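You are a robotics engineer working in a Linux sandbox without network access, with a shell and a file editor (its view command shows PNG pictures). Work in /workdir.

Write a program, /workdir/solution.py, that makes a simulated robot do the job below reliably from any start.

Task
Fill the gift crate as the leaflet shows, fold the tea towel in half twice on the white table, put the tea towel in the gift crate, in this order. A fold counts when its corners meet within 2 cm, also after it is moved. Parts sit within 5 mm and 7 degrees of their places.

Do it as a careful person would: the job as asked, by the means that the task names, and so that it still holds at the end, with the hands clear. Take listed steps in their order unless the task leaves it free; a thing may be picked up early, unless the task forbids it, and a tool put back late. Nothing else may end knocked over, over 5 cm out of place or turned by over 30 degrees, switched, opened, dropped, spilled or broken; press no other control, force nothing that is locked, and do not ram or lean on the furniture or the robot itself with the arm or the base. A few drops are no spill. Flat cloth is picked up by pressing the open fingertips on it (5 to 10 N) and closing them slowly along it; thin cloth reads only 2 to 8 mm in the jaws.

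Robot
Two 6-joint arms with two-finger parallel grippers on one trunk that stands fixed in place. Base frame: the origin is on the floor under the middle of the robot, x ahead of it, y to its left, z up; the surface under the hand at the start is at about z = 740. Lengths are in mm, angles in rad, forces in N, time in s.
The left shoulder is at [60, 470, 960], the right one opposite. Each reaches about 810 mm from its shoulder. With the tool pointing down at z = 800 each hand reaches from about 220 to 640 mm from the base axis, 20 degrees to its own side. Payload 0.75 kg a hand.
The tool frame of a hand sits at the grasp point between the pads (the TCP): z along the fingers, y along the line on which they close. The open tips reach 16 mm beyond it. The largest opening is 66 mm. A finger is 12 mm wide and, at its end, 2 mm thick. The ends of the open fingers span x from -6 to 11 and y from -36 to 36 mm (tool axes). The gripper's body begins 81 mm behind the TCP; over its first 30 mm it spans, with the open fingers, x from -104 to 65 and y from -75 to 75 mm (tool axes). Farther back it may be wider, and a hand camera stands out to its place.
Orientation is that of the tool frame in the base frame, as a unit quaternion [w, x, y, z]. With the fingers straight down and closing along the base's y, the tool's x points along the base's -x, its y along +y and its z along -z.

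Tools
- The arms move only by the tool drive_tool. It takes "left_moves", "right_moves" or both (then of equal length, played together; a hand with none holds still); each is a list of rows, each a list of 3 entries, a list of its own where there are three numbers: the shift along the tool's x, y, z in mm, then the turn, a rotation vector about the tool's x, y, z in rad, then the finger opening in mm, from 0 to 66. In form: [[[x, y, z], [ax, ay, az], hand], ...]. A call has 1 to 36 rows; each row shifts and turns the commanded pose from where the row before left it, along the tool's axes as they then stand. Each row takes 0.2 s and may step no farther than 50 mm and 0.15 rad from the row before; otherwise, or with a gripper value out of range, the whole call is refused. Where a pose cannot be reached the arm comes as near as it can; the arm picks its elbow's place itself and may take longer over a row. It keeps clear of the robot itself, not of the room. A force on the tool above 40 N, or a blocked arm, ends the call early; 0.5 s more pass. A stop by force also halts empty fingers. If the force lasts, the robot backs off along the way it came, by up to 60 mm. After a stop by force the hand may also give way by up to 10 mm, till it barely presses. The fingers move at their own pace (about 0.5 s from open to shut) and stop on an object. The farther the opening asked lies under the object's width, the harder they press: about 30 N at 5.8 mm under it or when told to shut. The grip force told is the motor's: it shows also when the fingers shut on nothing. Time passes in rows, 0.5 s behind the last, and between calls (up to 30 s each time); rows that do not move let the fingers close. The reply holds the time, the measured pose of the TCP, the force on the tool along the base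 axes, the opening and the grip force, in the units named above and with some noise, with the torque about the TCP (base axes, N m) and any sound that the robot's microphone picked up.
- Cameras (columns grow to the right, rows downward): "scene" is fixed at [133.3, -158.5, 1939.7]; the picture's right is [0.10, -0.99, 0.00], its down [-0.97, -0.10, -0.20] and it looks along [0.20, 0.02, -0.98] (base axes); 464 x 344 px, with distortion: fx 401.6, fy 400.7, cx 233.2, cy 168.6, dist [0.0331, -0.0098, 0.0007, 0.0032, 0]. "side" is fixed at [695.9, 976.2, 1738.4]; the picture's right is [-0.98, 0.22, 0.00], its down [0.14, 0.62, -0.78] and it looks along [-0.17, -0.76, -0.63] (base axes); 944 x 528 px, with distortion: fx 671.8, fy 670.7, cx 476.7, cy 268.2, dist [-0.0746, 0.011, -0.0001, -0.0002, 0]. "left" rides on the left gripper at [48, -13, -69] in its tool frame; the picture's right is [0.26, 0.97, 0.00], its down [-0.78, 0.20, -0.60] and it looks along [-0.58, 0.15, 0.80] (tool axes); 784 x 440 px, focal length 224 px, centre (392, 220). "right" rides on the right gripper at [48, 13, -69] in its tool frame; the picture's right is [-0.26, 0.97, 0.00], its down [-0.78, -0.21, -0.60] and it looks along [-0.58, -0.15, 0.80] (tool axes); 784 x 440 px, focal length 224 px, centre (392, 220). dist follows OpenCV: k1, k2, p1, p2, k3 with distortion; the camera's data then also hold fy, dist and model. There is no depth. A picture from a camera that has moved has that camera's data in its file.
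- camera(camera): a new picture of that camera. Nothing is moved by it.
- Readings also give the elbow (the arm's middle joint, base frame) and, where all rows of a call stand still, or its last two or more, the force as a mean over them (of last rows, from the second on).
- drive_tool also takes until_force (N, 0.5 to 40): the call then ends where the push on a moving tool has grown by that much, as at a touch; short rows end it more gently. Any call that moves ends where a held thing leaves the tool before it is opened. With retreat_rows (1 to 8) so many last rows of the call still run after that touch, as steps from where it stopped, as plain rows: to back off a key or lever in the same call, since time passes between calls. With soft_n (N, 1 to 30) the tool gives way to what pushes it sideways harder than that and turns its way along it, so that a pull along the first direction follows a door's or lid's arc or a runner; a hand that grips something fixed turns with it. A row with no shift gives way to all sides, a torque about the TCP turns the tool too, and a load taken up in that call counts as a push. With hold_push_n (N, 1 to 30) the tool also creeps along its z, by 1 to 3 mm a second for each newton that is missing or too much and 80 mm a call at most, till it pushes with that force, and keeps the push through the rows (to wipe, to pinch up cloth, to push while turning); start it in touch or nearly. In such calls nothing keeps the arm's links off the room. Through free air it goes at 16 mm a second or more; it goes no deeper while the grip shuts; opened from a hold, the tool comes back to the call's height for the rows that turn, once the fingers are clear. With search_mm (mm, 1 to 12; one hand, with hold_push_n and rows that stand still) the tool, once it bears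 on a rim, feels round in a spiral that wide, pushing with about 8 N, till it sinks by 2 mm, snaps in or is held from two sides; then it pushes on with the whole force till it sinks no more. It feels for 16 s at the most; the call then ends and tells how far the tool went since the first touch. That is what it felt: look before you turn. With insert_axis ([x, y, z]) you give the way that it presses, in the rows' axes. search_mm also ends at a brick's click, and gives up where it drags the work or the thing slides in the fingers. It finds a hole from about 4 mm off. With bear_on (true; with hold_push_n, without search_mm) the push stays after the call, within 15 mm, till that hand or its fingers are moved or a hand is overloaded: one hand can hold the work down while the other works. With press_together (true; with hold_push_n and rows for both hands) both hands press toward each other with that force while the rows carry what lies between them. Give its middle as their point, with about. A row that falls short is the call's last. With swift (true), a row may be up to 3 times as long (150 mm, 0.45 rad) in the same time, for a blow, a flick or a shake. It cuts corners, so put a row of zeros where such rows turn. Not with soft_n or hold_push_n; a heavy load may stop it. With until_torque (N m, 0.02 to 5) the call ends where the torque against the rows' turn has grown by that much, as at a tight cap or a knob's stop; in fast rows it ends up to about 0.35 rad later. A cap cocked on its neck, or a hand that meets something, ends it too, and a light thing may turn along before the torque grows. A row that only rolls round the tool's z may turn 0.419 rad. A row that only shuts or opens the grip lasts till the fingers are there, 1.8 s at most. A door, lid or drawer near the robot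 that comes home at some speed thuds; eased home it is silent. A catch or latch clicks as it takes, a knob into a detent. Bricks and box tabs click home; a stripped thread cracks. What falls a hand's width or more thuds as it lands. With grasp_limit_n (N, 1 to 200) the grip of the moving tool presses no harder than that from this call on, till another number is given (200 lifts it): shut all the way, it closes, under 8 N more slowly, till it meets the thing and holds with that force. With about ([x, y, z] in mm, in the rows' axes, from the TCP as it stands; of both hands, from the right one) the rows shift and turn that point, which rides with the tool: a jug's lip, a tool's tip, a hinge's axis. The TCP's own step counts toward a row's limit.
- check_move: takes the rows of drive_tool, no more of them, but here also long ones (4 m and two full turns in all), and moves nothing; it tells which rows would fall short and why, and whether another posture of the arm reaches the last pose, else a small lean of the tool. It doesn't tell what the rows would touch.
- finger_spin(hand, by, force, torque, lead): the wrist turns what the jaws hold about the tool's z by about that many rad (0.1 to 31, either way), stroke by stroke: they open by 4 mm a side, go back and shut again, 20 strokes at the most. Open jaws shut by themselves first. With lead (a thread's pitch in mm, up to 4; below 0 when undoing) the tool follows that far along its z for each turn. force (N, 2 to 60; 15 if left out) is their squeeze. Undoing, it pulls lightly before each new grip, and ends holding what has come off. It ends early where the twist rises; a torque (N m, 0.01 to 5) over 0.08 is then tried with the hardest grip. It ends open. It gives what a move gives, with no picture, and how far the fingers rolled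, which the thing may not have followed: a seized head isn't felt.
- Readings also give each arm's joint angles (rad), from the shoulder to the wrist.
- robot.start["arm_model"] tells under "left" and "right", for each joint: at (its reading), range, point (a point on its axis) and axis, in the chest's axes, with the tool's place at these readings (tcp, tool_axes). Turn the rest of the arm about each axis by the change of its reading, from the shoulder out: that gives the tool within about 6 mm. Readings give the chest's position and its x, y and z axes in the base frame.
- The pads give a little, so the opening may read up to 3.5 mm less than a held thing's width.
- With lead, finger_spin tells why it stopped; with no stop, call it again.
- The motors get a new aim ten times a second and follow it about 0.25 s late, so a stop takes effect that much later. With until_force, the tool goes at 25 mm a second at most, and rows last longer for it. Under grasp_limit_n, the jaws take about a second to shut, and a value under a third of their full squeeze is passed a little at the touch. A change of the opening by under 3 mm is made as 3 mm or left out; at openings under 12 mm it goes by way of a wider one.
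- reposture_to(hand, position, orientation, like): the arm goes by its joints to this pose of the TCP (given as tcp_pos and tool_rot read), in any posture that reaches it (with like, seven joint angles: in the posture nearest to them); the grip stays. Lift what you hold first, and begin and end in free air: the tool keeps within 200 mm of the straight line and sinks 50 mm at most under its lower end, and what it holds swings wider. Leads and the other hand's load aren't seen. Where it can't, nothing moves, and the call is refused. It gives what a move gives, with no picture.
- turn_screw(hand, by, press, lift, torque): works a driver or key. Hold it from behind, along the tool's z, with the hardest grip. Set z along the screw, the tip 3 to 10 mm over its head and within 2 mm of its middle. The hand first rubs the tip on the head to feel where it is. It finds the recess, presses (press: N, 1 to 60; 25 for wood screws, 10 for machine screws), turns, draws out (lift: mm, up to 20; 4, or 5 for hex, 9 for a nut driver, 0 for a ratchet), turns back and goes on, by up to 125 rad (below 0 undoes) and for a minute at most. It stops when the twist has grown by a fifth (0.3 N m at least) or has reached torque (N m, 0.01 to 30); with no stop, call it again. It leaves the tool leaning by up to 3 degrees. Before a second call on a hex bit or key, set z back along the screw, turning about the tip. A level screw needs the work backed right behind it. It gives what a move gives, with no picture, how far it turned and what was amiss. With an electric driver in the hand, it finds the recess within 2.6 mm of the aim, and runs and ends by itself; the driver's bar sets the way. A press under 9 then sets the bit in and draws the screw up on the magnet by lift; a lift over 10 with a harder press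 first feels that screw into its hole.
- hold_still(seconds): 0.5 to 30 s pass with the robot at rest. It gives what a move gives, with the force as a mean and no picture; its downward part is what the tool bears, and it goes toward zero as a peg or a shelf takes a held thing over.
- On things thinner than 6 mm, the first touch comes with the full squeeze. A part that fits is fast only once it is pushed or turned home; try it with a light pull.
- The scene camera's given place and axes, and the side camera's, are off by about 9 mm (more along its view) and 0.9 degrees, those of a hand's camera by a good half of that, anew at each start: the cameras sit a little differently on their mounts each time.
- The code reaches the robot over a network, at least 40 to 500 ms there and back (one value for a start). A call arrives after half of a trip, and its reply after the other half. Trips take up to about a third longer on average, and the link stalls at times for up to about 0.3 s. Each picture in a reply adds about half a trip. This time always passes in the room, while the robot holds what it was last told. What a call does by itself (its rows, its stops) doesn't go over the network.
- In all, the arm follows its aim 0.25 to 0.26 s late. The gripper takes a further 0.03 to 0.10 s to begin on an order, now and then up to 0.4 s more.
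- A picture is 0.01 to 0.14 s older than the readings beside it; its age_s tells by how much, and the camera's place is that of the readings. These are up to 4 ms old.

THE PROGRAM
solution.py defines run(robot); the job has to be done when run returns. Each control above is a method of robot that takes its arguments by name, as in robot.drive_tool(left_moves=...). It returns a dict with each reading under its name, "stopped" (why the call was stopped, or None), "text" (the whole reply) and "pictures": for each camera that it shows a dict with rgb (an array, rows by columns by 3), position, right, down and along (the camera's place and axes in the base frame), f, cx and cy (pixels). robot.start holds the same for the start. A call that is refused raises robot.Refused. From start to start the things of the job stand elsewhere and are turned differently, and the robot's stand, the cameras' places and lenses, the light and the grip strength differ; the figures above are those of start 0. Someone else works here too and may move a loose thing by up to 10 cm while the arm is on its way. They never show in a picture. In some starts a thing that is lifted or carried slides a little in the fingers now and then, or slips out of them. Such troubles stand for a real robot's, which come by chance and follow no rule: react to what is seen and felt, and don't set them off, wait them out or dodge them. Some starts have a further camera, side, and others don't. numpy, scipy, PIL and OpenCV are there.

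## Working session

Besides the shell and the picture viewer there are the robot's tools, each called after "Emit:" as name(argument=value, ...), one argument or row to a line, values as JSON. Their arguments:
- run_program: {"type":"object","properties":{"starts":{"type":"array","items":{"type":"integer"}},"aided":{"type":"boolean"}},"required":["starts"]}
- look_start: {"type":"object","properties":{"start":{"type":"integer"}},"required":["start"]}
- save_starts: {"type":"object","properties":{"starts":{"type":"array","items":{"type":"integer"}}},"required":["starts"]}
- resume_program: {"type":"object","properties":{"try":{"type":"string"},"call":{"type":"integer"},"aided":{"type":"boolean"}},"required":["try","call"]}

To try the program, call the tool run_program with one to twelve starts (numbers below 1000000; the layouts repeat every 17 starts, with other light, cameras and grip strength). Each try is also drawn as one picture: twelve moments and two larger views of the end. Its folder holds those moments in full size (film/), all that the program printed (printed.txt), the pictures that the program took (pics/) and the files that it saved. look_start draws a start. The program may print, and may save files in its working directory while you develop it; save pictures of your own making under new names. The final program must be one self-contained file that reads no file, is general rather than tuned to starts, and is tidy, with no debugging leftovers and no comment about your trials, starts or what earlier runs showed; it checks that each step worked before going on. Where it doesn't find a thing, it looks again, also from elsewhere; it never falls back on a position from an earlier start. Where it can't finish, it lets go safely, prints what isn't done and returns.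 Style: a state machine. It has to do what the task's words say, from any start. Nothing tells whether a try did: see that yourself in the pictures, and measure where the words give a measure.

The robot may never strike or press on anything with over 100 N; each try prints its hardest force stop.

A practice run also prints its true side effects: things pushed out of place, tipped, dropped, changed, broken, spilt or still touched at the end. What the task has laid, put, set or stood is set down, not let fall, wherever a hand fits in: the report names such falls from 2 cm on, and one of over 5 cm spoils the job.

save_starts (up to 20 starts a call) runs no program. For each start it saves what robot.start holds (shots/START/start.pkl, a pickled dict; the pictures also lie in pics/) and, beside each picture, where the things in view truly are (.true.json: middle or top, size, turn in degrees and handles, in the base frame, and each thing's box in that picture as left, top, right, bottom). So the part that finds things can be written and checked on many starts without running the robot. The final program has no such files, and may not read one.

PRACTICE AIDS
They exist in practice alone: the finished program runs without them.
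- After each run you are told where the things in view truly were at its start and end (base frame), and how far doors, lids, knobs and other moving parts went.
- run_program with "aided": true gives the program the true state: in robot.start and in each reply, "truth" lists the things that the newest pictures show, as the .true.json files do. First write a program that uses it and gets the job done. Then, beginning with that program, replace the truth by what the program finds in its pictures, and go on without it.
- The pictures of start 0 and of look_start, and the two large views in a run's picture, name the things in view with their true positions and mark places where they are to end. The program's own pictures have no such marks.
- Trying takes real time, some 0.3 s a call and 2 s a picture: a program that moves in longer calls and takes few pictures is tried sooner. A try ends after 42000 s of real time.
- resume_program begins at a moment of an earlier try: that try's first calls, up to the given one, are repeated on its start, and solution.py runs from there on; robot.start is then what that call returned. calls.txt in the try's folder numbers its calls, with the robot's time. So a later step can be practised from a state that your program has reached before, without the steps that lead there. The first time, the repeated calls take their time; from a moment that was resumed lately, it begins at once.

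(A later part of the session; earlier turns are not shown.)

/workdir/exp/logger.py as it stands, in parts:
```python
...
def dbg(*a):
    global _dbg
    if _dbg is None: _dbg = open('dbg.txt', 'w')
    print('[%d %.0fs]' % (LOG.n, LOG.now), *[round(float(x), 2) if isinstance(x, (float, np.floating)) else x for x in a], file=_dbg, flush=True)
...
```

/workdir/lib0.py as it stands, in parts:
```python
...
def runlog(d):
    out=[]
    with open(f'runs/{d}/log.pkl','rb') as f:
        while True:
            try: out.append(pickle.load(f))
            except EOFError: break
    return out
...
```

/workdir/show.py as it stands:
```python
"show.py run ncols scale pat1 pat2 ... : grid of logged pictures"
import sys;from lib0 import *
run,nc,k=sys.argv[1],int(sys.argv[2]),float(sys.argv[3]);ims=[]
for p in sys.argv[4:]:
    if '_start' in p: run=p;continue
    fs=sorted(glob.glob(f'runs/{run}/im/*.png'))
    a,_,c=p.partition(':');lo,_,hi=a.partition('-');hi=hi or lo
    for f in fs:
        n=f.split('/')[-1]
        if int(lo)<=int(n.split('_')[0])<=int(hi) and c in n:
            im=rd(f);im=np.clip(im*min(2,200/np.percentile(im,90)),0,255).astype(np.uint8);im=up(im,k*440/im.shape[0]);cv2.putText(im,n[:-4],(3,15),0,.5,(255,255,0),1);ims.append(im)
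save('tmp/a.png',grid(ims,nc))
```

Emit:
run_program(
  starts=[2,7,4,9],
  aided=true,
)

```text
start 2: the program ran to its end; ended at 116 s after 71 calls; force stops 0; side effects: gift divider is still touched; picture: runs/009_start2/film.png
truly, at the start (base frame, mm): gift crate middle [435.0, -332.0, 760.0], turned -92.0 degrees; crate divider middle [410.0, 299.0, 767.0], turned 166.0 degrees; rhubarb sauce jar middle [612.0, -161.0, 768.0], turned -90.0 degrees; chia jam jar middle [381.0, -137.0, 768.0], turned 86.0 degrees; maple syrup jar middle [727.0, -328.0, 768.0], turned -139.0 degrees; chutney jar middle [628.0, -305.0, 768.0], turned 34.0 degrees; jam spoon middle [595.0, 250.0, 804.0], turned -78.0 degrees; syrup dipper middle [607.0, 195.0, 800.0], turned -78.0 degrees; tea towel middle [454.0, 45.0, 759.0], its own corners [[575.0, 42.0, 741.0], [488.0, 91.0, 741.0], [310.0, -2.0, 742.0], [419.0, 27.0, 758.0]], 20% lying open; white table top [580.0, -50.0, 740.0], turned 90.0 degrees; gift crate top [405.0, -331.0, 746.0], turned 88.0 degrees; slotted block middle [410.0, 299.0, 749.0], turned -104.0 degrees
truly, at the end (base frame, mm): gift crate middle [434.0, -333.0, 760.0], turned -92.0 degrees; crate divider middle [502.0, -339.0, 784.0], turned -92.0 degrees; rhubarb sauce jar middle [612.0, -161.0, 768.0], turned -90.0 degrees; chia jam jar middle [381.0, -137.0, 768.0], turned 86.0 degrees; maple syrup jar middle [727.0, -328.0, 768.0], turned -139.0 degrees; chutney jar middle [628.0, -305.0, 768.0], turned 34.0 degrees; jam spoon middle [595.0, 250.0, 804.0], turned -78.0 degrees; syrup dipper middle [607.0, 195.0, 800.0], turned -78.0 degrees; tea towel middle [454.0, 45.0, 759.0], its own corners [[575.0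, 42.0, 741.0], [488.0, 91.0, 741.0], [310.0, -2.0, 742.0], [419.0, 27.0, 758.0]], 20% lying open; white table top [580.0, -50.0, 740.0], turned 90.0 degrees; gift crate top [404.0, -332.0, 746.0], turned 88.0 degrees
began 15:08:45
Trouble('it does not go in')
ended 15:12:47 real 242 cpu 10 sim 115.8

start 7: the program ran to its end; ended at 290 s after 196 calls; force stops 0; side effects: none; picture: runs/009_start7/film.png
truly, at the start (base frame, mm): gift crate middle [444.0, -220.0, 760.0], turned -6.0 degrees; crate divider middle [461.0, 216.0, 767.0], turned -171.0 degrees; rhubarb sauce jar middle [719.0, -279.0, 768.0], turned 163.0 degrees; chia jam jar middle [432.0, -439.0, 768.0], turned 117.0 degrees; maple syrup jar middle [667.0, -420.0, 768.0], turned 120.0 degrees; chutney jar middle [631.0, -338.0, 768.0], turned -93.0 degrees; jam spoon middle [619.0, 352.0, 804.0], turned -76.0 degrees; syrup dipper middle [633.0, 298.0, 800.0], turned -76.0 degrees; tea towel middle [434.0, 32.0, 760.0], its own corners [[557.0, 34.0, 741.0], [475.0, 75.0, 741.0], [309.0, -28.0, 741.0], [418.0, 63.0, 786.0]], 19% lying open; white table top [580.0, -50.0, 740.0], turned 90.0 degrees; gift crate top [440.0, -250.0, 746.0], turned 174.0 degrees; slotted block middle [461.0, 216.0, 749.0], turned -81.0 degrees; gift crate leaflet middle [709.0, -4.0, 873.0], turned -90.0 degrees
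truly, at the end (base frame, mm): gift crate middle [444.0, -217.0, 760.0], turned -4.0 degrees; crate divider middle [450.0, -158.0, 767.0], turned -9.0 degrees; rhubarb sauce jar middle [384.0, -115.0, 774.0], turned -112.0 degrees; chia jam jar middle [437.0, -115.0, 774.0], turned 158.0 degrees; maple syrup jar middle [494.0, -119.0, 774.0], turned 146.0 degrees; chutney jar middle [547.0, -126.0, 774.0], turned -82.0 degrees; jam spoon middle [619.0, 352.0, 804.0], turned -76.0 degrees; syrup dipper middle [633.0, 298.0, 800.0], turned -76.0 degrees; tea towel middle [434.0, 32.0, 760.0], its own corners [[557.0, 34.0, 741.0], [475.0, 75.0, 741.0], [309.0, -28.0, 741.0], [418.0, 63.0, 786.0]], 19% lying open; white table top [580.0, -50.0, 740.0], turned 90.0 degrees; gift crate top [442.0, -247.0, 746.0], turned 176.0 degrees; spoon holder middle [626.0, 325.0, 760.0], turned -76.0 degrees; gift crate leaflet middle [702.0, 8.0, 873.0], turned -93.0 degrees; slotted block middle [460.0, 218.0, 749.0], turned -81.0 degrees
began 15:08:45
Trouble('it is not where it was')
ended 15:18:53 real 608 cpu 21 sim 289.5

start 4: the program ran to its end; ended at 64 s after 53 calls; force stops 0; side effects: none; picture: runs/009_start4/film.png
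truly, at the start (base frame, mm): gift crate middle [423.0, -270.0, 760.0], turned 93.0 degrees; crate divider middle [379.0, 354.0, 767.0], turned -173.0 degrees; rhubarb sauce jar middle [657.0, -268.0, 768.0], turned 170.0 degrees; chia jam jar middle [476.0, 32.0, 768.0], turned 152.0 degrees; maple syrup jar middle [675.0, -358.0, 768.0], turned -171.0 degrees; chutney jar middle [425.0, -54.0, 768.0], turned -148.0 degrees; jam spoon middle [593.0, 372.0, 804.0], turned -85.0 degrees; syrup dipper middle [598.0, 316.0, 800.0], turned -85.0 degrees; tea towel middle [384.0, 94.0, 760.0], its own corners [[495.0, 97.0, 741.0], [427.0, 143.0, 741.0], [238.0, 52.0, 741.0], [362.0, 95.0, 777.0]], 20% lying open; white table top [530.0, 0.0, 740.0], turned 90.0 degrees; gift crate top [453.0, -268.0, 746.0], turned -87.0 degrees
truly, at the end (base frame, mm): gift crate middle [423.0, -270.0, 760.0], turned 93.0 degrees; crate divider middle [382.0, 356.0, 767.0], turned -172.0 degrees; rhubarb sauce jar middle [657.0, -268.0, 768.0], turned 170.0 degrees; chia jam jar middle [476.0, 32.0, 768.0], turned 152.0 degrees; maple syrup jar middle [675.0, -358.0, 768.0], turned -171.0 degrees; chutney jar middle [425.0, -54.0, 768.0], turned -148.0 degrees; jam spoon middle [593.0, 372.0, 804.0], turned -85.0 degrees; syrup dipper middle [598.0, 316.0, 800.0], turned -85.0 degrees; tea towel middle [384.0, 94.0, 760.0], its own corners [[495.0, 97.0, 741.0], [427.0, 143.0, 741.0], [238.0, 52.0, 741.0], [362.0, 95.0, 777.0]], 20% lying open; white table top [530.0, 0.0, 740.0], turned 90.0 degrees; gift crate top [453.0, -268.0, 746.0], turned -87.0 degrees; slotted block middle [378.0, 356.0, 749.0], turned -83.0 degrees; spoon holder middle [595.0, 344.0, 760.0], turned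 -85.0 degrees; gift crate leaflet middle [722.0, 34.0, 873.0], turned -96.0 degrees
truly, parts that move: light switch rocker turns from -7 (shut) to 7 (open) degrees: 7 at the start, 7 to 7 on the way, 7 at the end; door lever turns from 0 (shut) to 40 (open) degrees: -0 at the start, -0 to -0 on the way, -0 at the end
began 15:08:45
Trouble('stopped in row 4 (left hand): the held thing left the tool; the commanded pose is now the measured one')
ended 15:10:40 real 116 cpu 11 sim 63.7

start 9: the program ran to its end; ended at 241 s after 201 calls; force stops 0; side effects: gift spoon is still touched; picture: runs/009_start9/film.png
truly, at the start (base frame, mm): gift crate middle [429.0, -357.0, 760.0], turned 98.0 degrees; crate divider middle [433.0, 318.0, 767.0], turned 156.0 degrees; rhubarb sauce jar middle [498.0, -66.0, 768.0], turned 117.0 degrees; chia jam jar middle [475.0, 9.0, 768.0], turned 92.0 degrees; maple syrup jar middle [684.0, -236.0, 768.0], turned -93.0 degrees; chutney jar middle [348.0, -92.0, 768.0], turned 125.0 degrees; jam spoon middle [580.0, 388.0, 804.0], turned -90.0 degrees; syrup dipper middle [580.0, 332.0, 800.0], turned -90.0 degrees; tea towel middle [370.0, 48.0, 760.0], its own corners [[502.0, 65.0, 741.0], [397.0, 92.0, 741.0], [247.0, -15.0, 741.0], [314.0, 88.0, 755.0]], 20% lying open; white table top [530.0, 0.0, 740.0], turned 90.0 degrees; gift crate top [459.0, -352.0, 746.0], turned -82.0 degrees; slotted block middle [433.0, 318.0, 749.0], turned -114.0 degrees; gift crate leaflet middle [724.0, 132.0, 873.0], turned -92.0 degrees
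truly, at the end (base frame, mm): gift crate middle [429.0, -356.0, 760.0], turned 98.0 degrees; crate divider middle [386.0, -358.0, 767.0], turned 116.0 degrees; rhubarb sauce jar middle [343.0, -436.0, 774.0], turned -85.0 degrees; chia jam jar middle [333.0, -385.0, 774.0], turned -81.0 degrees; maple syrup jar middle [330.0, -327.0, 774.0], turned -126.0 degrees; chutney jar middle [317.0, -276.0, 774.0], turned 43.0 degrees; jam spoon middle [358.0, -50.0, 927.0], turned -104.0 degrees; syrup dipper middle [580.0, 332.0, 800.0], turned -90.0 degrees; tea towel middle [370.0, 48.0, 760.0], its own corners [[502.0, 65.0, 741.0], [397.0, 92.0, 741.0], [247.0, -15.0, 741.0], [314.0, 88.0, 755.0]], 20% lying open; white table top [530.0, 0.0, 740.0], turned 90.0 degrees; gift crate top [459.0, -352.0, 746.0], turned -82.0 degrees; slotted block middle [433.0, 318.0, 749.0], turned -114.0 degrees; gift crate leaflet middle [724.0, 132.0, 873.0], turned -92.0 degrees
truly, parts that move: light switch rocker turns from -7 (shut) to 7 (open) degrees: 7 at the start, 7 to 7 on the way, 7 at the end; door lever turns from 0 (shut) to 40 (open) degrees: -0 at the start, -0 to -0 on the way, -0 at the end
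began 15:08:45
Trouble('it is not where it was')
ended 15:17:06 real 500 cpu 24 sim 240.0
```

```bash
cd /workdir && cat > d.sh <<'E'
#!/bin/bash
# d.sh RUN [grep -v pattern] : compact debug log
grep -v '^    \|^  File\|Traceback' /workdir/runs/$1/dbg.txt | sed 's/  */ /g; s/\[ /[/g; s/ \]/]/g; s/-0\. /0 /g; s/\. / /g; s/\.\]/]/g' | grep -v "${2:-XXXX}"
E
chmod +x d.sh; ./d.sh 009_start2 ' rec ' | head -70
```

```text
[4 5s] places [-11.9 -2.6] [-8.1 -1.7] [-7.9 -4.1] [-7 0.1] [-5.3 -1.3] [-13.5 -1.7] [-11.7 -0.9]
[6 8s] search None 0.57 [428.55 -335.3 739.19]
[6 8s] crate 168 [0.57, 0.52, 0.55, 0.83] [3.6 2.7 -0.8 0.3 0.1 -1]
[8 11s] acquire right 0.5 111 0.45 [5 -12.9 -1.2 2.9 1.1 0.4]
[8 11s] crate 111 [0.45, 0.51, 0.45, 0.92] [5 -12.9 -1.2 2.9 1.1 0.4]
[10 14s] crate 134 [0.43, 0.62, 0.44, 0.78] [-0.5 0.8 -0.6 0 -0.6 0]
[12 16s] crate 102 [0.44, 0.64, 0.71, 0.92] [1 -1 0.3 0 0.1 0.1]
[14 19s] crate 56 [0.71, 0.45, 0.41, 0.88] [-1.9 -0.2 0.1 0.2 -0.2 0.2]
[16 21s] crate 54 [0.58, 0.51, 0.34, 0.79] [0.5 0.2 0 0.1 0 0]
[19 26s] acquire left 0.7 67 0.85 [8.5 0.2 -18.6 -0.7 -0.5 0]
[25 34s] places [-3.8 -0.7] [-2.2 -2] [-2.7 -3.1] [-1.7 -1.3] [-0.2 -2.3] [-4.8 -0.2] [-3.2 0.5]
[25 34s] pick divider left [100 0 22]/0/w6
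[27 36s] sight divider 42 0.75 [1 -1.5 -0.8 0.3 0.3 0.1] err [-3.2 -2.3 -0.8 0.6 0.4 0]
[28 38s] off [-0.8 1.4 -2.6 0.2 0.3 0.1]
[30 38s] sight divider 45 0.72 [0 0.4 -0.4 -0.3 0 0] err [-3.1 -1.9 -1.1 0.6 0.3 0]
[31 40s] off [-0.1 -1.1 -0.9 0 -0.1 -0.1]
[32 41s] closed 5.0 [-0.5 -0.7 -2.1 0 0 0.1]
[34 42s] load divider 5.0 23 0.87 [0 0.5 0.3 0.4 0.1 0] err [-3.6 -2.3 -0.8 0.6 1.2 1]
[34 42s] hand over [2 0 28]/35/w6 2.72 [360 50 880] 1.05 0.0
[36 45s] load divider 5.0 23 0.97 [0 0 0 0.1 0.1 0.2] err [-3.2 -0.4 -0.5 0.9 0.8 1]
[38 48s] sight divider 50 0.94 [3.5 -3.6 -0.5 -1.4 -0.1 -0.2] err [0.7 0.8 -2 -0.4 0.7 1]
[40 50s] sight divider 57 0.97 [0 -0.9 0.3 0.2 0.1 0] err [1.4 0.4 -2.7 -0.3 0.4 1]
[41 51s] off [-1.1 -4.1 -5.7 -0.6 0.4 0.1]
[43 52s] sight divider 68 0.96 [0 -0.5 0.5 0.2 -0.1 0] err [1.8 1.2 -3.2 -0.3 0.3 1]
[44 53s] off [-0.4 1.8 -0.2 0.1 -0.1 0.2]
[45 54s] closed 5.0 [0.7 2.4 0.4 0.2 0.1 -0.1]
[47 56s] place divider 2.47
[49 59s] load divider 5.0 41 0.66 [0 -0.3 0.5 -0.1 -0.9 -0.1] err [-1.2 0.4 -3.3 0.5 0.4 0]
[49 59s] crate 38 0.62 [0.1 0.1 0 0 0 -0.1]
[50 60s] off [-1.1 -1.2 -1.8 0.1 0.5 0.1]
[51 61s] off [-0.2 -0.7 -2.7 -0.2 0.3 -0.2]
[53 62s] load divider 5.0 40 0.71 [0 -0.1 0.5 0.3 -0.8 0.1] err [-1.5 0 -3 -0.2 0.9 0]
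[53 62s] crate 34 0.68 [0.1 -0.1 0.2 0 0 -0.1]
[54 63s] off [-0.6 0.8 0.5 0 0.1 0.2]
[55 64s] off [0.3 0.4 -0.6 -0.2 -0.4 0.1]
[56 65s] sink 0 [1.5 -0.3 32.4 0.2 -0.4 -0.1] [1.5 -0.4 1.4]
[57 67s] sink 0 [-0.4 0.4 28.6 0 0.3 -0.3] [-0.6 0.1 1.7]
[58 68s] sink 0 [-0.6 0.5 25.5 0.1 0.3 -0.2] [-0.9 0.5 3]
[59 69s] sink 0 [-0.2 0.8 14.1 0.1 -0.3 0] [1.2 1.1 4.2]
[60 70s] sink 0 [2.6 1.1 12.4 0.6 -0.6 0.2] [-11.4 -2.8 19.7]
[61 71s] sink 1 [2.5 1.1 12.5 0.5 -0.5 0] [-4.6 -3.3 20.1]
[62 77s] sink 2 [2.3 1.3 12.5 0 -0.5 0] [-1.6 0.3 15.1]
[63 82s] sink 3 [1.6 0.7 12.1 0.1 -0.2 -0.1] [3 0.5 12.8]
[64 88s] sink 4 [-0.5 0.1 12.1 -0.3 0.1 -0.2] [6.1 1.9 8.5]
[65 93s] sink 5 [-0.1 0 11.7 0.1 0.3 -0.3] [1.8 1.3 9.3]
[66 99s] sink 6 [-1.1 -0.8 11.4 0.1 0.1 0] [2.3 0.5 9.9]
[67 105s] sink 7 [1.1 -0.4 11 0 -0.1 0.2] [2.5 -0.2 9.9]
[68 110s] sink 8 [-0.8 -0.8 10.5 -0.2 0.2 -0.1] [2 0.8 10]
[69 116s] sink 9 [-0.3 -0.9 10.1 0.1 0.3 -0.1] [1.1 -0.4 9.9]
<run_path>.Trouble: it does not go in
```

```bash
cd /workdir && for s in 7 9; do ./d.sh 009_start$s ' rec \|off' | sed -n '/hand over/,/verify/p' | head -24; done; ./d.sh 009_start4 ' rec ' | tail -22; python3 show.py 009_start2 3 0.6 53-71 009_start7 50-75:right 009_start9 50-72:right
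```

```text
[34 44s] hand over [1 0 27]/15/w6 3.18 [360 -50 880] 1.31 0.0
[34 44s] route left 24 [-10, 4, 0, 7, 25]
[36 52s] load divider 4.8 27 0.76 [0 0.2 -0.2 0.7 -0.5 1.1] err [-3.2 2.2 7.2 1 1.4 6]
[38 54s] sight divider 58 0.79 [-3.7 -0.3 -4.1 -2.8 -0.4 -1] err [-3.8 -1.4 4 0 2 6]
[40 56s] sight divider 59 0.69 [0 0.1 0.4 0.5 -0.4 -0.3] err [-4 -1.4 4.4 -0.3 1.9 6]
[43 58s] sight divider 71 0.72 [0 0.9 -0.3 -0.2 -0.9 0] err [-4.8 -2.1 5.1 -0.2 2.8 6]
[45 60s] closed 4.9 [-0.8 -0.4 -3.1 0 0 -0]
[47 63s] place divider 1.07
[49 66s] load divider 4.8 31 0.45 [0 1.1 -3 -3.1 -0.7 -0.6] err [-8.2 4.5 2.5 -0.4 3.2 3]
[49 66s] crate 42 0.74 [-0.6 1.1 0.4 -0.1 0.4 -0.1]
[53 68s] load divider 4.8 32 0.42 [0 0.1 0 0.1 -0.2 0.4] err [-7.3 4.1 3.2 -0.1 0.5 4]
[53 68s] crate 35 0.75 [-0.2 1.4 0.6 -0.2 0.3 -0.1]
[56 72s] sink 0 [-0.1 0.5 33.6 0.2 -0.2 0.1] [-0.5 0.3 3.2]
[57 73s] sink 0 [-0.9 0.8 30.3 -0.1 -0.4 -0] [-1.8 -1.3 2.9]
[58 74s] sink 0 [-0.7 0.7 25.9 0 0.2 0] [-2.6 -2 3]
[59 75s] sink 0 [1.1 1.9 18.9 0.3 -0.4 0.2] [-4.2 -1.7 12.5]
[60 76s] sink 0 [1.4 2 18.8 0.3 -0.6 0.1] [-8.2 -4.6 20.4]
[61 77s] sink 1 [1.2 1.7 18.8 0.4 -0.4 0.1] [-3.2 -1.1 12.5]
[62 82s] sink 2 [1.5 1.8 18.6 0.2 -0.2 0.1] [-6 -4 16.5]
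[63 88s] sink 3 [0.6 -0.2 18.4 0.4 -0.2 -0.6] [-4.2 -1.4 13.1]
[64 94s] sink 4 [0.2 -0.8 18.1 0.3 0.1 -0.3] [-5.9 -4.5 15.6]
[65 99s] sink 5 [-0.5 -1 17.7 -0.1 0 -0.4] [-6 -5.4 17.4]
[66 105s] sink 6 [0 -0.4 17.2 0 0 -0.2] [-7.2 -4.9 17.1]
[67 110s] sink 7 [0.3 -0.2 16.4 -0.1 0.4 0.2] [-7.1 -4.5 14.5]
[46 59s] hand over [2 0 28]/35/w6 3.04 [360 50 880] 1.05 0.0
[48 62s] load divider 5.0 23 0.88 [0 0 0 0 0.1 0.1] err [-0.6 2.5 -1.2 0.1 0.5 0]
[50 65s] sight divider 49 0.83 [2.8 -3.7 -0.6 -1.3 -0.1 0.2] err [5 3 -1.8 0.4 0.8 0]
[52 66s] sight divider 59 0.82 [0 -0.3 0.3 0.2 0.5 -0.2] err [5.2 2.9 -1.5 0.2 0.7 0]
[55 69s] sight divider 73 0.77 [0 0.2 0 0 0.2 -0] err [5.1 3 -1.4 0.2 0.9 0]
[58 72s] closed 5.0 [-0.4 1.3 0.9 0.1 0 0.4]
[60 74s] place divider 2.76
[62 78s] load divider 5.0 37 0.51 [0 -0.4 -0.3 -0.7 -0.4 0] err [1.6 -5.1 -1.8 -0.4 1.2 1]
[62 78s] crate 38 0.67 [0 -0.6 -0.1 0 0 0]
[66 81s] load divider 5.0 38 0.8 [0 0 0.1 0 -0.3 0.2] err [1.2 -4.4 -2.5 0.4 0.5 1]
[66 81s] crate 37 0.64 [0 0 -0.1 -0.1 0.1 0]
[70 85s] sink 0 [-0.9 -1.1 31.8 -0.3 0 0.1] [1 0.3 2.7]
[71 87s] sink 0 [-0.1 -0.3 26.9 0 0.1 0.2] [-1.5 -1.6 3.2]
[72 88s] sink 0 [0.6 0.4 22.5 0.1 -0.4 -0.1] [-0.7 -0.1 3.4]
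[73 89s] sink 0 [0.4 -0.4 13.4 -0.3 -0.1 0.2] [-4.6 -0.1 18.1]
[74 90s] sink 0 [0.4 -0.3 6.1 -0.6 -0.2 0.3] [-4.9 -0.6 21.7]
[75 91s] sink 0 [0.5 -0.4 4.3 0 -0.1 -0.2] [-3.2 -0.6 21.5]
[78 94s] crate 108 0.78 [0.3 0.3 -0.1 -0.1 0.1 0.1]
[78 94s] verify divider 72 0.59 [-0.8 0.4 -1.8 0.2 4.4 1.2] true [5.5 -0.1 17 0 8]
[195 232s] hand over [3 0 83]/25/w7 2.97 [360 -50 880] -1.83 3.14
[195 232s] route left 19 [-7, -4, 25]
[197 237s] load spoon 5.8 20 0.9 [0 0 -0.6 0 -2 -0.2] err [1.1 0.9 -0.9 -0.7 1.7 2]
[199 240s] sight spoon 11 0.38 [2.1 -0.5 0.3 0 -0.2 0] err [2.1 2.8 -0.7 -0.7 1.6 2]
<run_path>.Trouble: it is not where it was
[18 22s] places [-13 9.9] [-11.2 13.8] [-9.6 9.5] [-2.1 -8.4] [-7.7 8.9] [-12.4 11.2] [-12.4 11.4]
[20 24s] search None 0.48 [415.89 -259.36 738.77]
[20 24s] crate 173 [0.47, 0.71, 0.49, 0.46] [5.9 -26.4 -1.2 0.8 1.4 -2.4]
[22 27s] acquire right 0.85 129 0.4 [1.1 -6.8 -1.8 -1.3 -0.4 -1.2]
[24 29s] acquire right 0.82 141 0.44 [-1.2 -5.5 -3.4 -1.4 -0.1 -1.2]
[26 32s] acquire right 0.86 99 0.6 [2.4 -4.4 -1.6 -0.9 -0.7 -1.3]
[26 32s] crate 99 [0.6, 0.86, 0.45, 0.6] [2.4 -4.4 -1.6 -0.9 -0.7 -1.3]
[28 35s] crate 136 [0.43, 0.78, 0.43, 0.4] [0.2 -1.2 -0.8 -0.2 -0.4 -0.1]
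[30 38s] crate 104 [0.41, 0.85, 0.69, 0.53] [0.1 0.5 0.5 -0.2 -0.5 0]
[32 40s] crate 55 [0.65, 0.86, 0.37, 0.5] [-2.3 1.2 0.4 -0.2 0 0]
[34 43s] crate 54 [0.37, 0.46, 0.2, 0.23] [-1 -0.1 -0.4 0.1 -0.1 0.1]
[37 47s] acquire left 0.71 64 0.7 [-5.5 -14.2 -23.5 -0.3 -1.3 0.5]
[43 55s] places [-4.2 3.5] [-1.4 4.5] [-1.2 2.5] [0.1 3.8] [0.3 1.3] [-2.4 4.7] [-1.5 5]
[43 55s] pick divider left [100 0 22]/0/w6
[45 57s] sight divider 46 0.68 [0.3 0.3 -0.6 0.1 0.4 0.3] err [-3.9 3.8 -0.6 0.6 0.4 0]
[46 58s] off [-2 -1.8 -1.8 0 0.2 0.2]
[48 59s] sight divider 53 0.7 [0.7 0 -0.6 -0.2 0.5 -0] err [-3.2 3.9 -1.2 0.5 0.9 0]
[49 61s] off [0.8 1.2 -0.8 0 0.1 -0.1]
[50 62s] closed 5.0 [0.3 1 -1.6 0 -0.1 -0.1]
[51 64s] STOP stopped in row 4 (left hand): the held thing left the tool; the commanded pose is now the measured one
<run_path>.Trouble: stopped in row 4 (left hand): the held thing left the tool; the commanded pose is now the measured one
```

View /workdir/tmp/a.png

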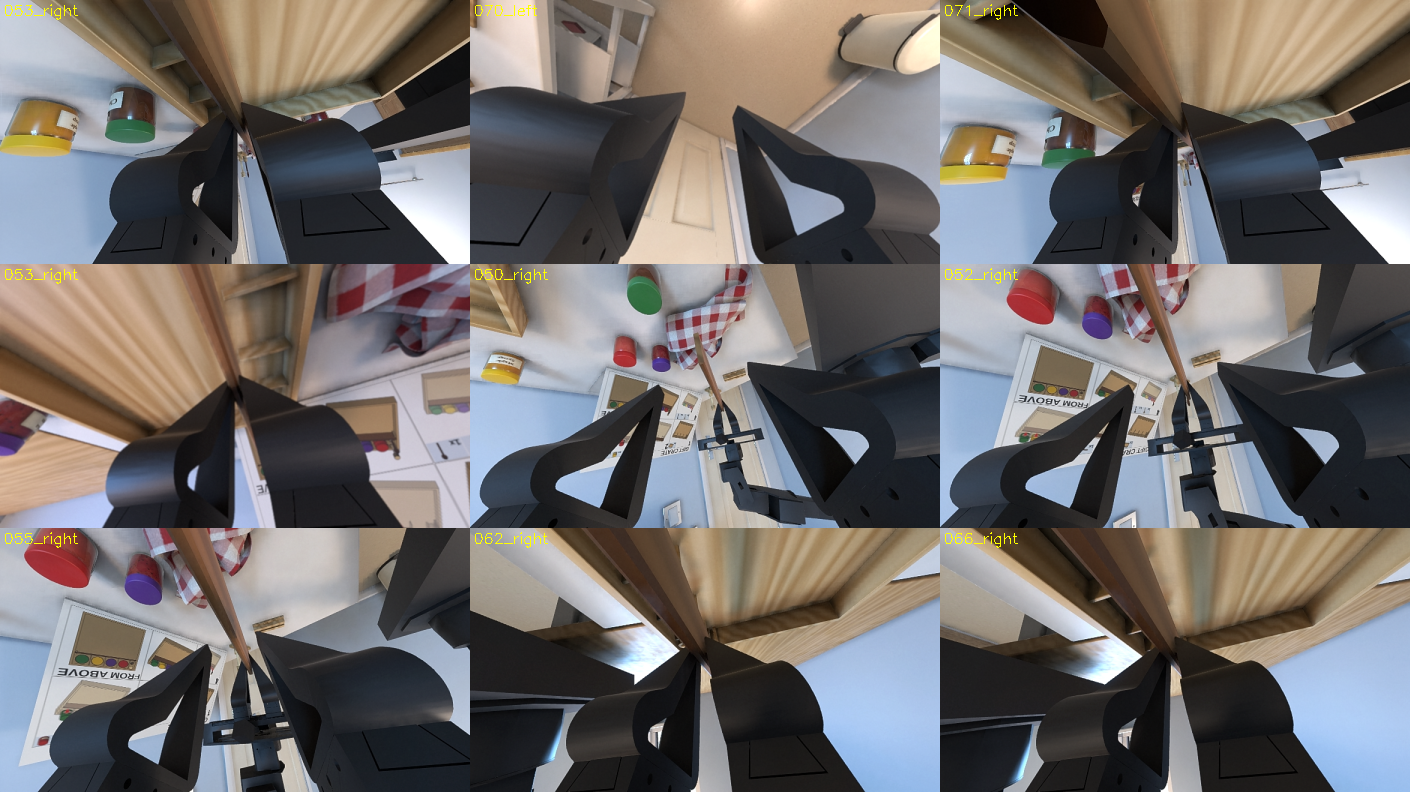

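```bash
cd /workdir && ./d.sh 009_start9 ' rec \|off' | sed -n '/pick red/,/pick purple/p'; ./d.sh 009_start9 | grep 'verify\|pick\|route'; ./d.sh 009_start9 ' rec \|off' | sed -n '/pick spoon/,$p' | head -5; ./d.sh 009_start7 'off' | grep 'verify\|pick\|route\|spoon'; python3 - <<'E'
import sys; sys.path.insert(0,'/workdir')
from lib0 import *
last=None
for n,name,kw,r,t in runlog('009_start7'):
    for t in r.get('truth') or []:
        if 'leaflet' in t['name'] and t['centre']!=last: last=t['centre'];print(n,last,t['yaw'])
E
python3 show.py 009_start9 3 0.6 80-100:right 185-200 009_start7 194-195:left
```

```text
[78 94s] pick red jar right [2 0 36]/15/w44
[80 98s] sight red jar 36 0.78 [-0.5 -1.7 0.4 0.1 0.6 0] err [1.5 -1.2 0.9 0 0.6 0]
[83 100s] sight red jar 38 0.77 [0 0.2 0.3 0.2 0.5 -0.1] err [1.3 -1.1 1.2 0 1.2 0]
[85 104s] closed 44.1 [1.6 1.8 0.2 0.5 -0.1 0.1]
[87 105s] load red jar 44.1 22 0.82 [-1.2 -0.1 0.4 0 -0.6 -0] err [1.9 -1 0.5 0 1.5 1]
[87 105s] place red jar 4.19
[87 105s] route right 24 [11, 25]
[89 111s] load red jar 44.1 23 0.84 [-0.6 -0.1 0.5 0.2 -1.8 -0.1] err [-0.6 0.4 -0.2 0 2.2 1]
[89 111s] crate 79 0.74 [0.4 1 0.2 0.1 -0.1 0]
[92 113s] load red jar 44.1 23 0.86 [-0.3 0 0.4 -0.2 -0.6 0.1] err [-1.1 -0.5 -1.4 0 0.8 1]
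[92 113s] crate 74 0.74 [0.3 0.6 -0.2 0.1 0 0]
[96 117s] sink 0 [0.4 -1 41.7 0 -0.3 -0.2] [0.2 -0.1 0.3]
[97 119s] sink 0 [-0.7 0.1 38.9 0 -0.4 0.3] [0.5 0 0.7]
[98 120s] sink 0 [-1.7 0.5 35.6 -0.1 0.4 0] [-1.9 -0.6 0.4]
[99 121s] sink 0 [0 0 32.3 0 0.3 -0.1] [-0.6 -0.1 0.8]
[100 122s] sink 0 [1.2 -0.2 20.3 -0.2 -0.3 0.1] [0.7 -0.7 1.3]
[101 123s] sink 0 [1.7 -0.3 8.6 0.1 -0.3 0] [0.5 -0.5 0.3]
[102 124s] sink 0 [0 -0.3 0 0 0.1 -0.1] [0 0.2 0.2]
[105 127s] crate 110 0.63 [0.4 0.2 0.5 0 0 -0.1]
[105 127s] verify red jar 36 0.65 [2 0.7 -0.3 -0.7 0 -0] true [0.5 -2.7 -0.5 -3 0]
[105 127s] pick purple jar right [3 0 45]/25/w44
[36 50s] pick divider left [100 0 22]/0/w6
[78 94s] verify divider 72 0.59 [-0.8 0.4 -1.8 0.2 4.4 1.2] true [5.5 -0.1 17 0 8]
[78 94s] pick red jar right [2 0 36]/15/w44
[87 105s] route right 24 [11, 25]
[105 127s] verify red jar 36 0.65 [2 0.7 -0.3 -0.7 0 -0] true [0.5 -2.7 -0.5 -3 0]
[105 127s] pick purple jar right [3 0 45]/25/w44
[133 160s] verify purple jar 36 0.55 [2.3 -0.6 1.8 0.5 -0.6 0] true [-2.1 0.1 -0.5 1 0]
[133 160s] pick yellow jar right [3 0 37]/35/w44
[161 192s] verify yellow jar 36 0.89 [2.5 2.8 0.8 0.6 1.7 -0] true [0.4 -3.9 -0.5 -44 0]
[161 192s] pick green jar right [0 0 44]/0/w44
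[186 221s] verify green jar 36 0.8 [-0.8 -0.9 0.2 -0.3 0 0] true [-1.4 0.8 -0.5 -55 0]
[186 221s] pick spoon left [5 0 39]/65/w7
[195 232s] route left 19 [-7, -4, 25]
[186 221s] pick spoon left [5 0 39]/65/w7
[188 226s] sight spoon 52 0.53 [-0.4 -0.2 -2.1 -0.9 0 -0.4] err [1.2 2.8 -2.2 0.1 0.9 0]
[191 228s] sight spoon 71 0.49 [4.1 0 -1.3 0.7 0.1 -0.2] err [1.2 -1.3 -3.5 -0.1 0.2 0]
[193 231s] closed 5.8 [0.8 0.1 -0.2 -0.2 0.2 0.5]
[195 232s] load spoon 5.8 21 0.91 [-2.8 0.3 -2.5 -0.4 -1.1 0.7] err [1.1 -0.1 -0.4 -1.4 1.1 0]
[25 35s] pick divider left [98 0 22]/20/w6
[34 44s] route left 24 [-10, 4, 0, 7, 25]
[82 171s] verify divider 71 0.56 [-0.5 -5.1 -0.1 -0.7 0 -2] true [3.5 -4.5 17 -2 8]
[82 171s] pick red jar right [3 0 45]/35/w44
[92 181s] route right 24 [9, 25]
[108 199s] verify red jar 36 0.8 [0.3 -1.5 -1.1 -1.2 -0.8 -0] true [0.8 -1.4 -0.5 72 0]
[108 199s] pick purple jar right [0 0 44]/0/w44
[136 228s] verify purple jar 36 0.8 [-1.2 1.6 1.1 -0.3 -0.1 0.1] true [-0.8 2.3 -0.5 -18 0]
[136 228s] pick yellow jar right [2 0 44]/15/w44
[145 238s] route right 12 [-5, 13]
[163 257s] verify yellow jar 36 0.83 [0.4 1.4 0.4 -0.7 0.8 0.1] true [1.8 2.2 -0.5 -30 0]
[163 257s] pick green jar right [2 0 44]/15/w44
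[189 283s] verify green jar 36 0.79 [-0.2 -1.3 -0.7 -0.3 0.1 -0] true [0.2 -1 -0.5 -78 0]
[189 283s] pick spoon left [5 0 39]/65/w7
[191 288s] sight spoon 47 0.48 [-1.9 -1.6 -2.5 1.3 0.3 0.2] err [-6.8 5.4 -2.6 1.9 1.3 0]
[194 290s] sight spoon 66 0.42 [3.9 0.4 -1.3 -0.8 -0.1 -0.3] err [-5.3 1.9 -3.9 1.6 0.5 0]
0 [709.0, -4.0, 873.0] -90.0
93 [702.0, 8.0, 873.0] -93.0
```

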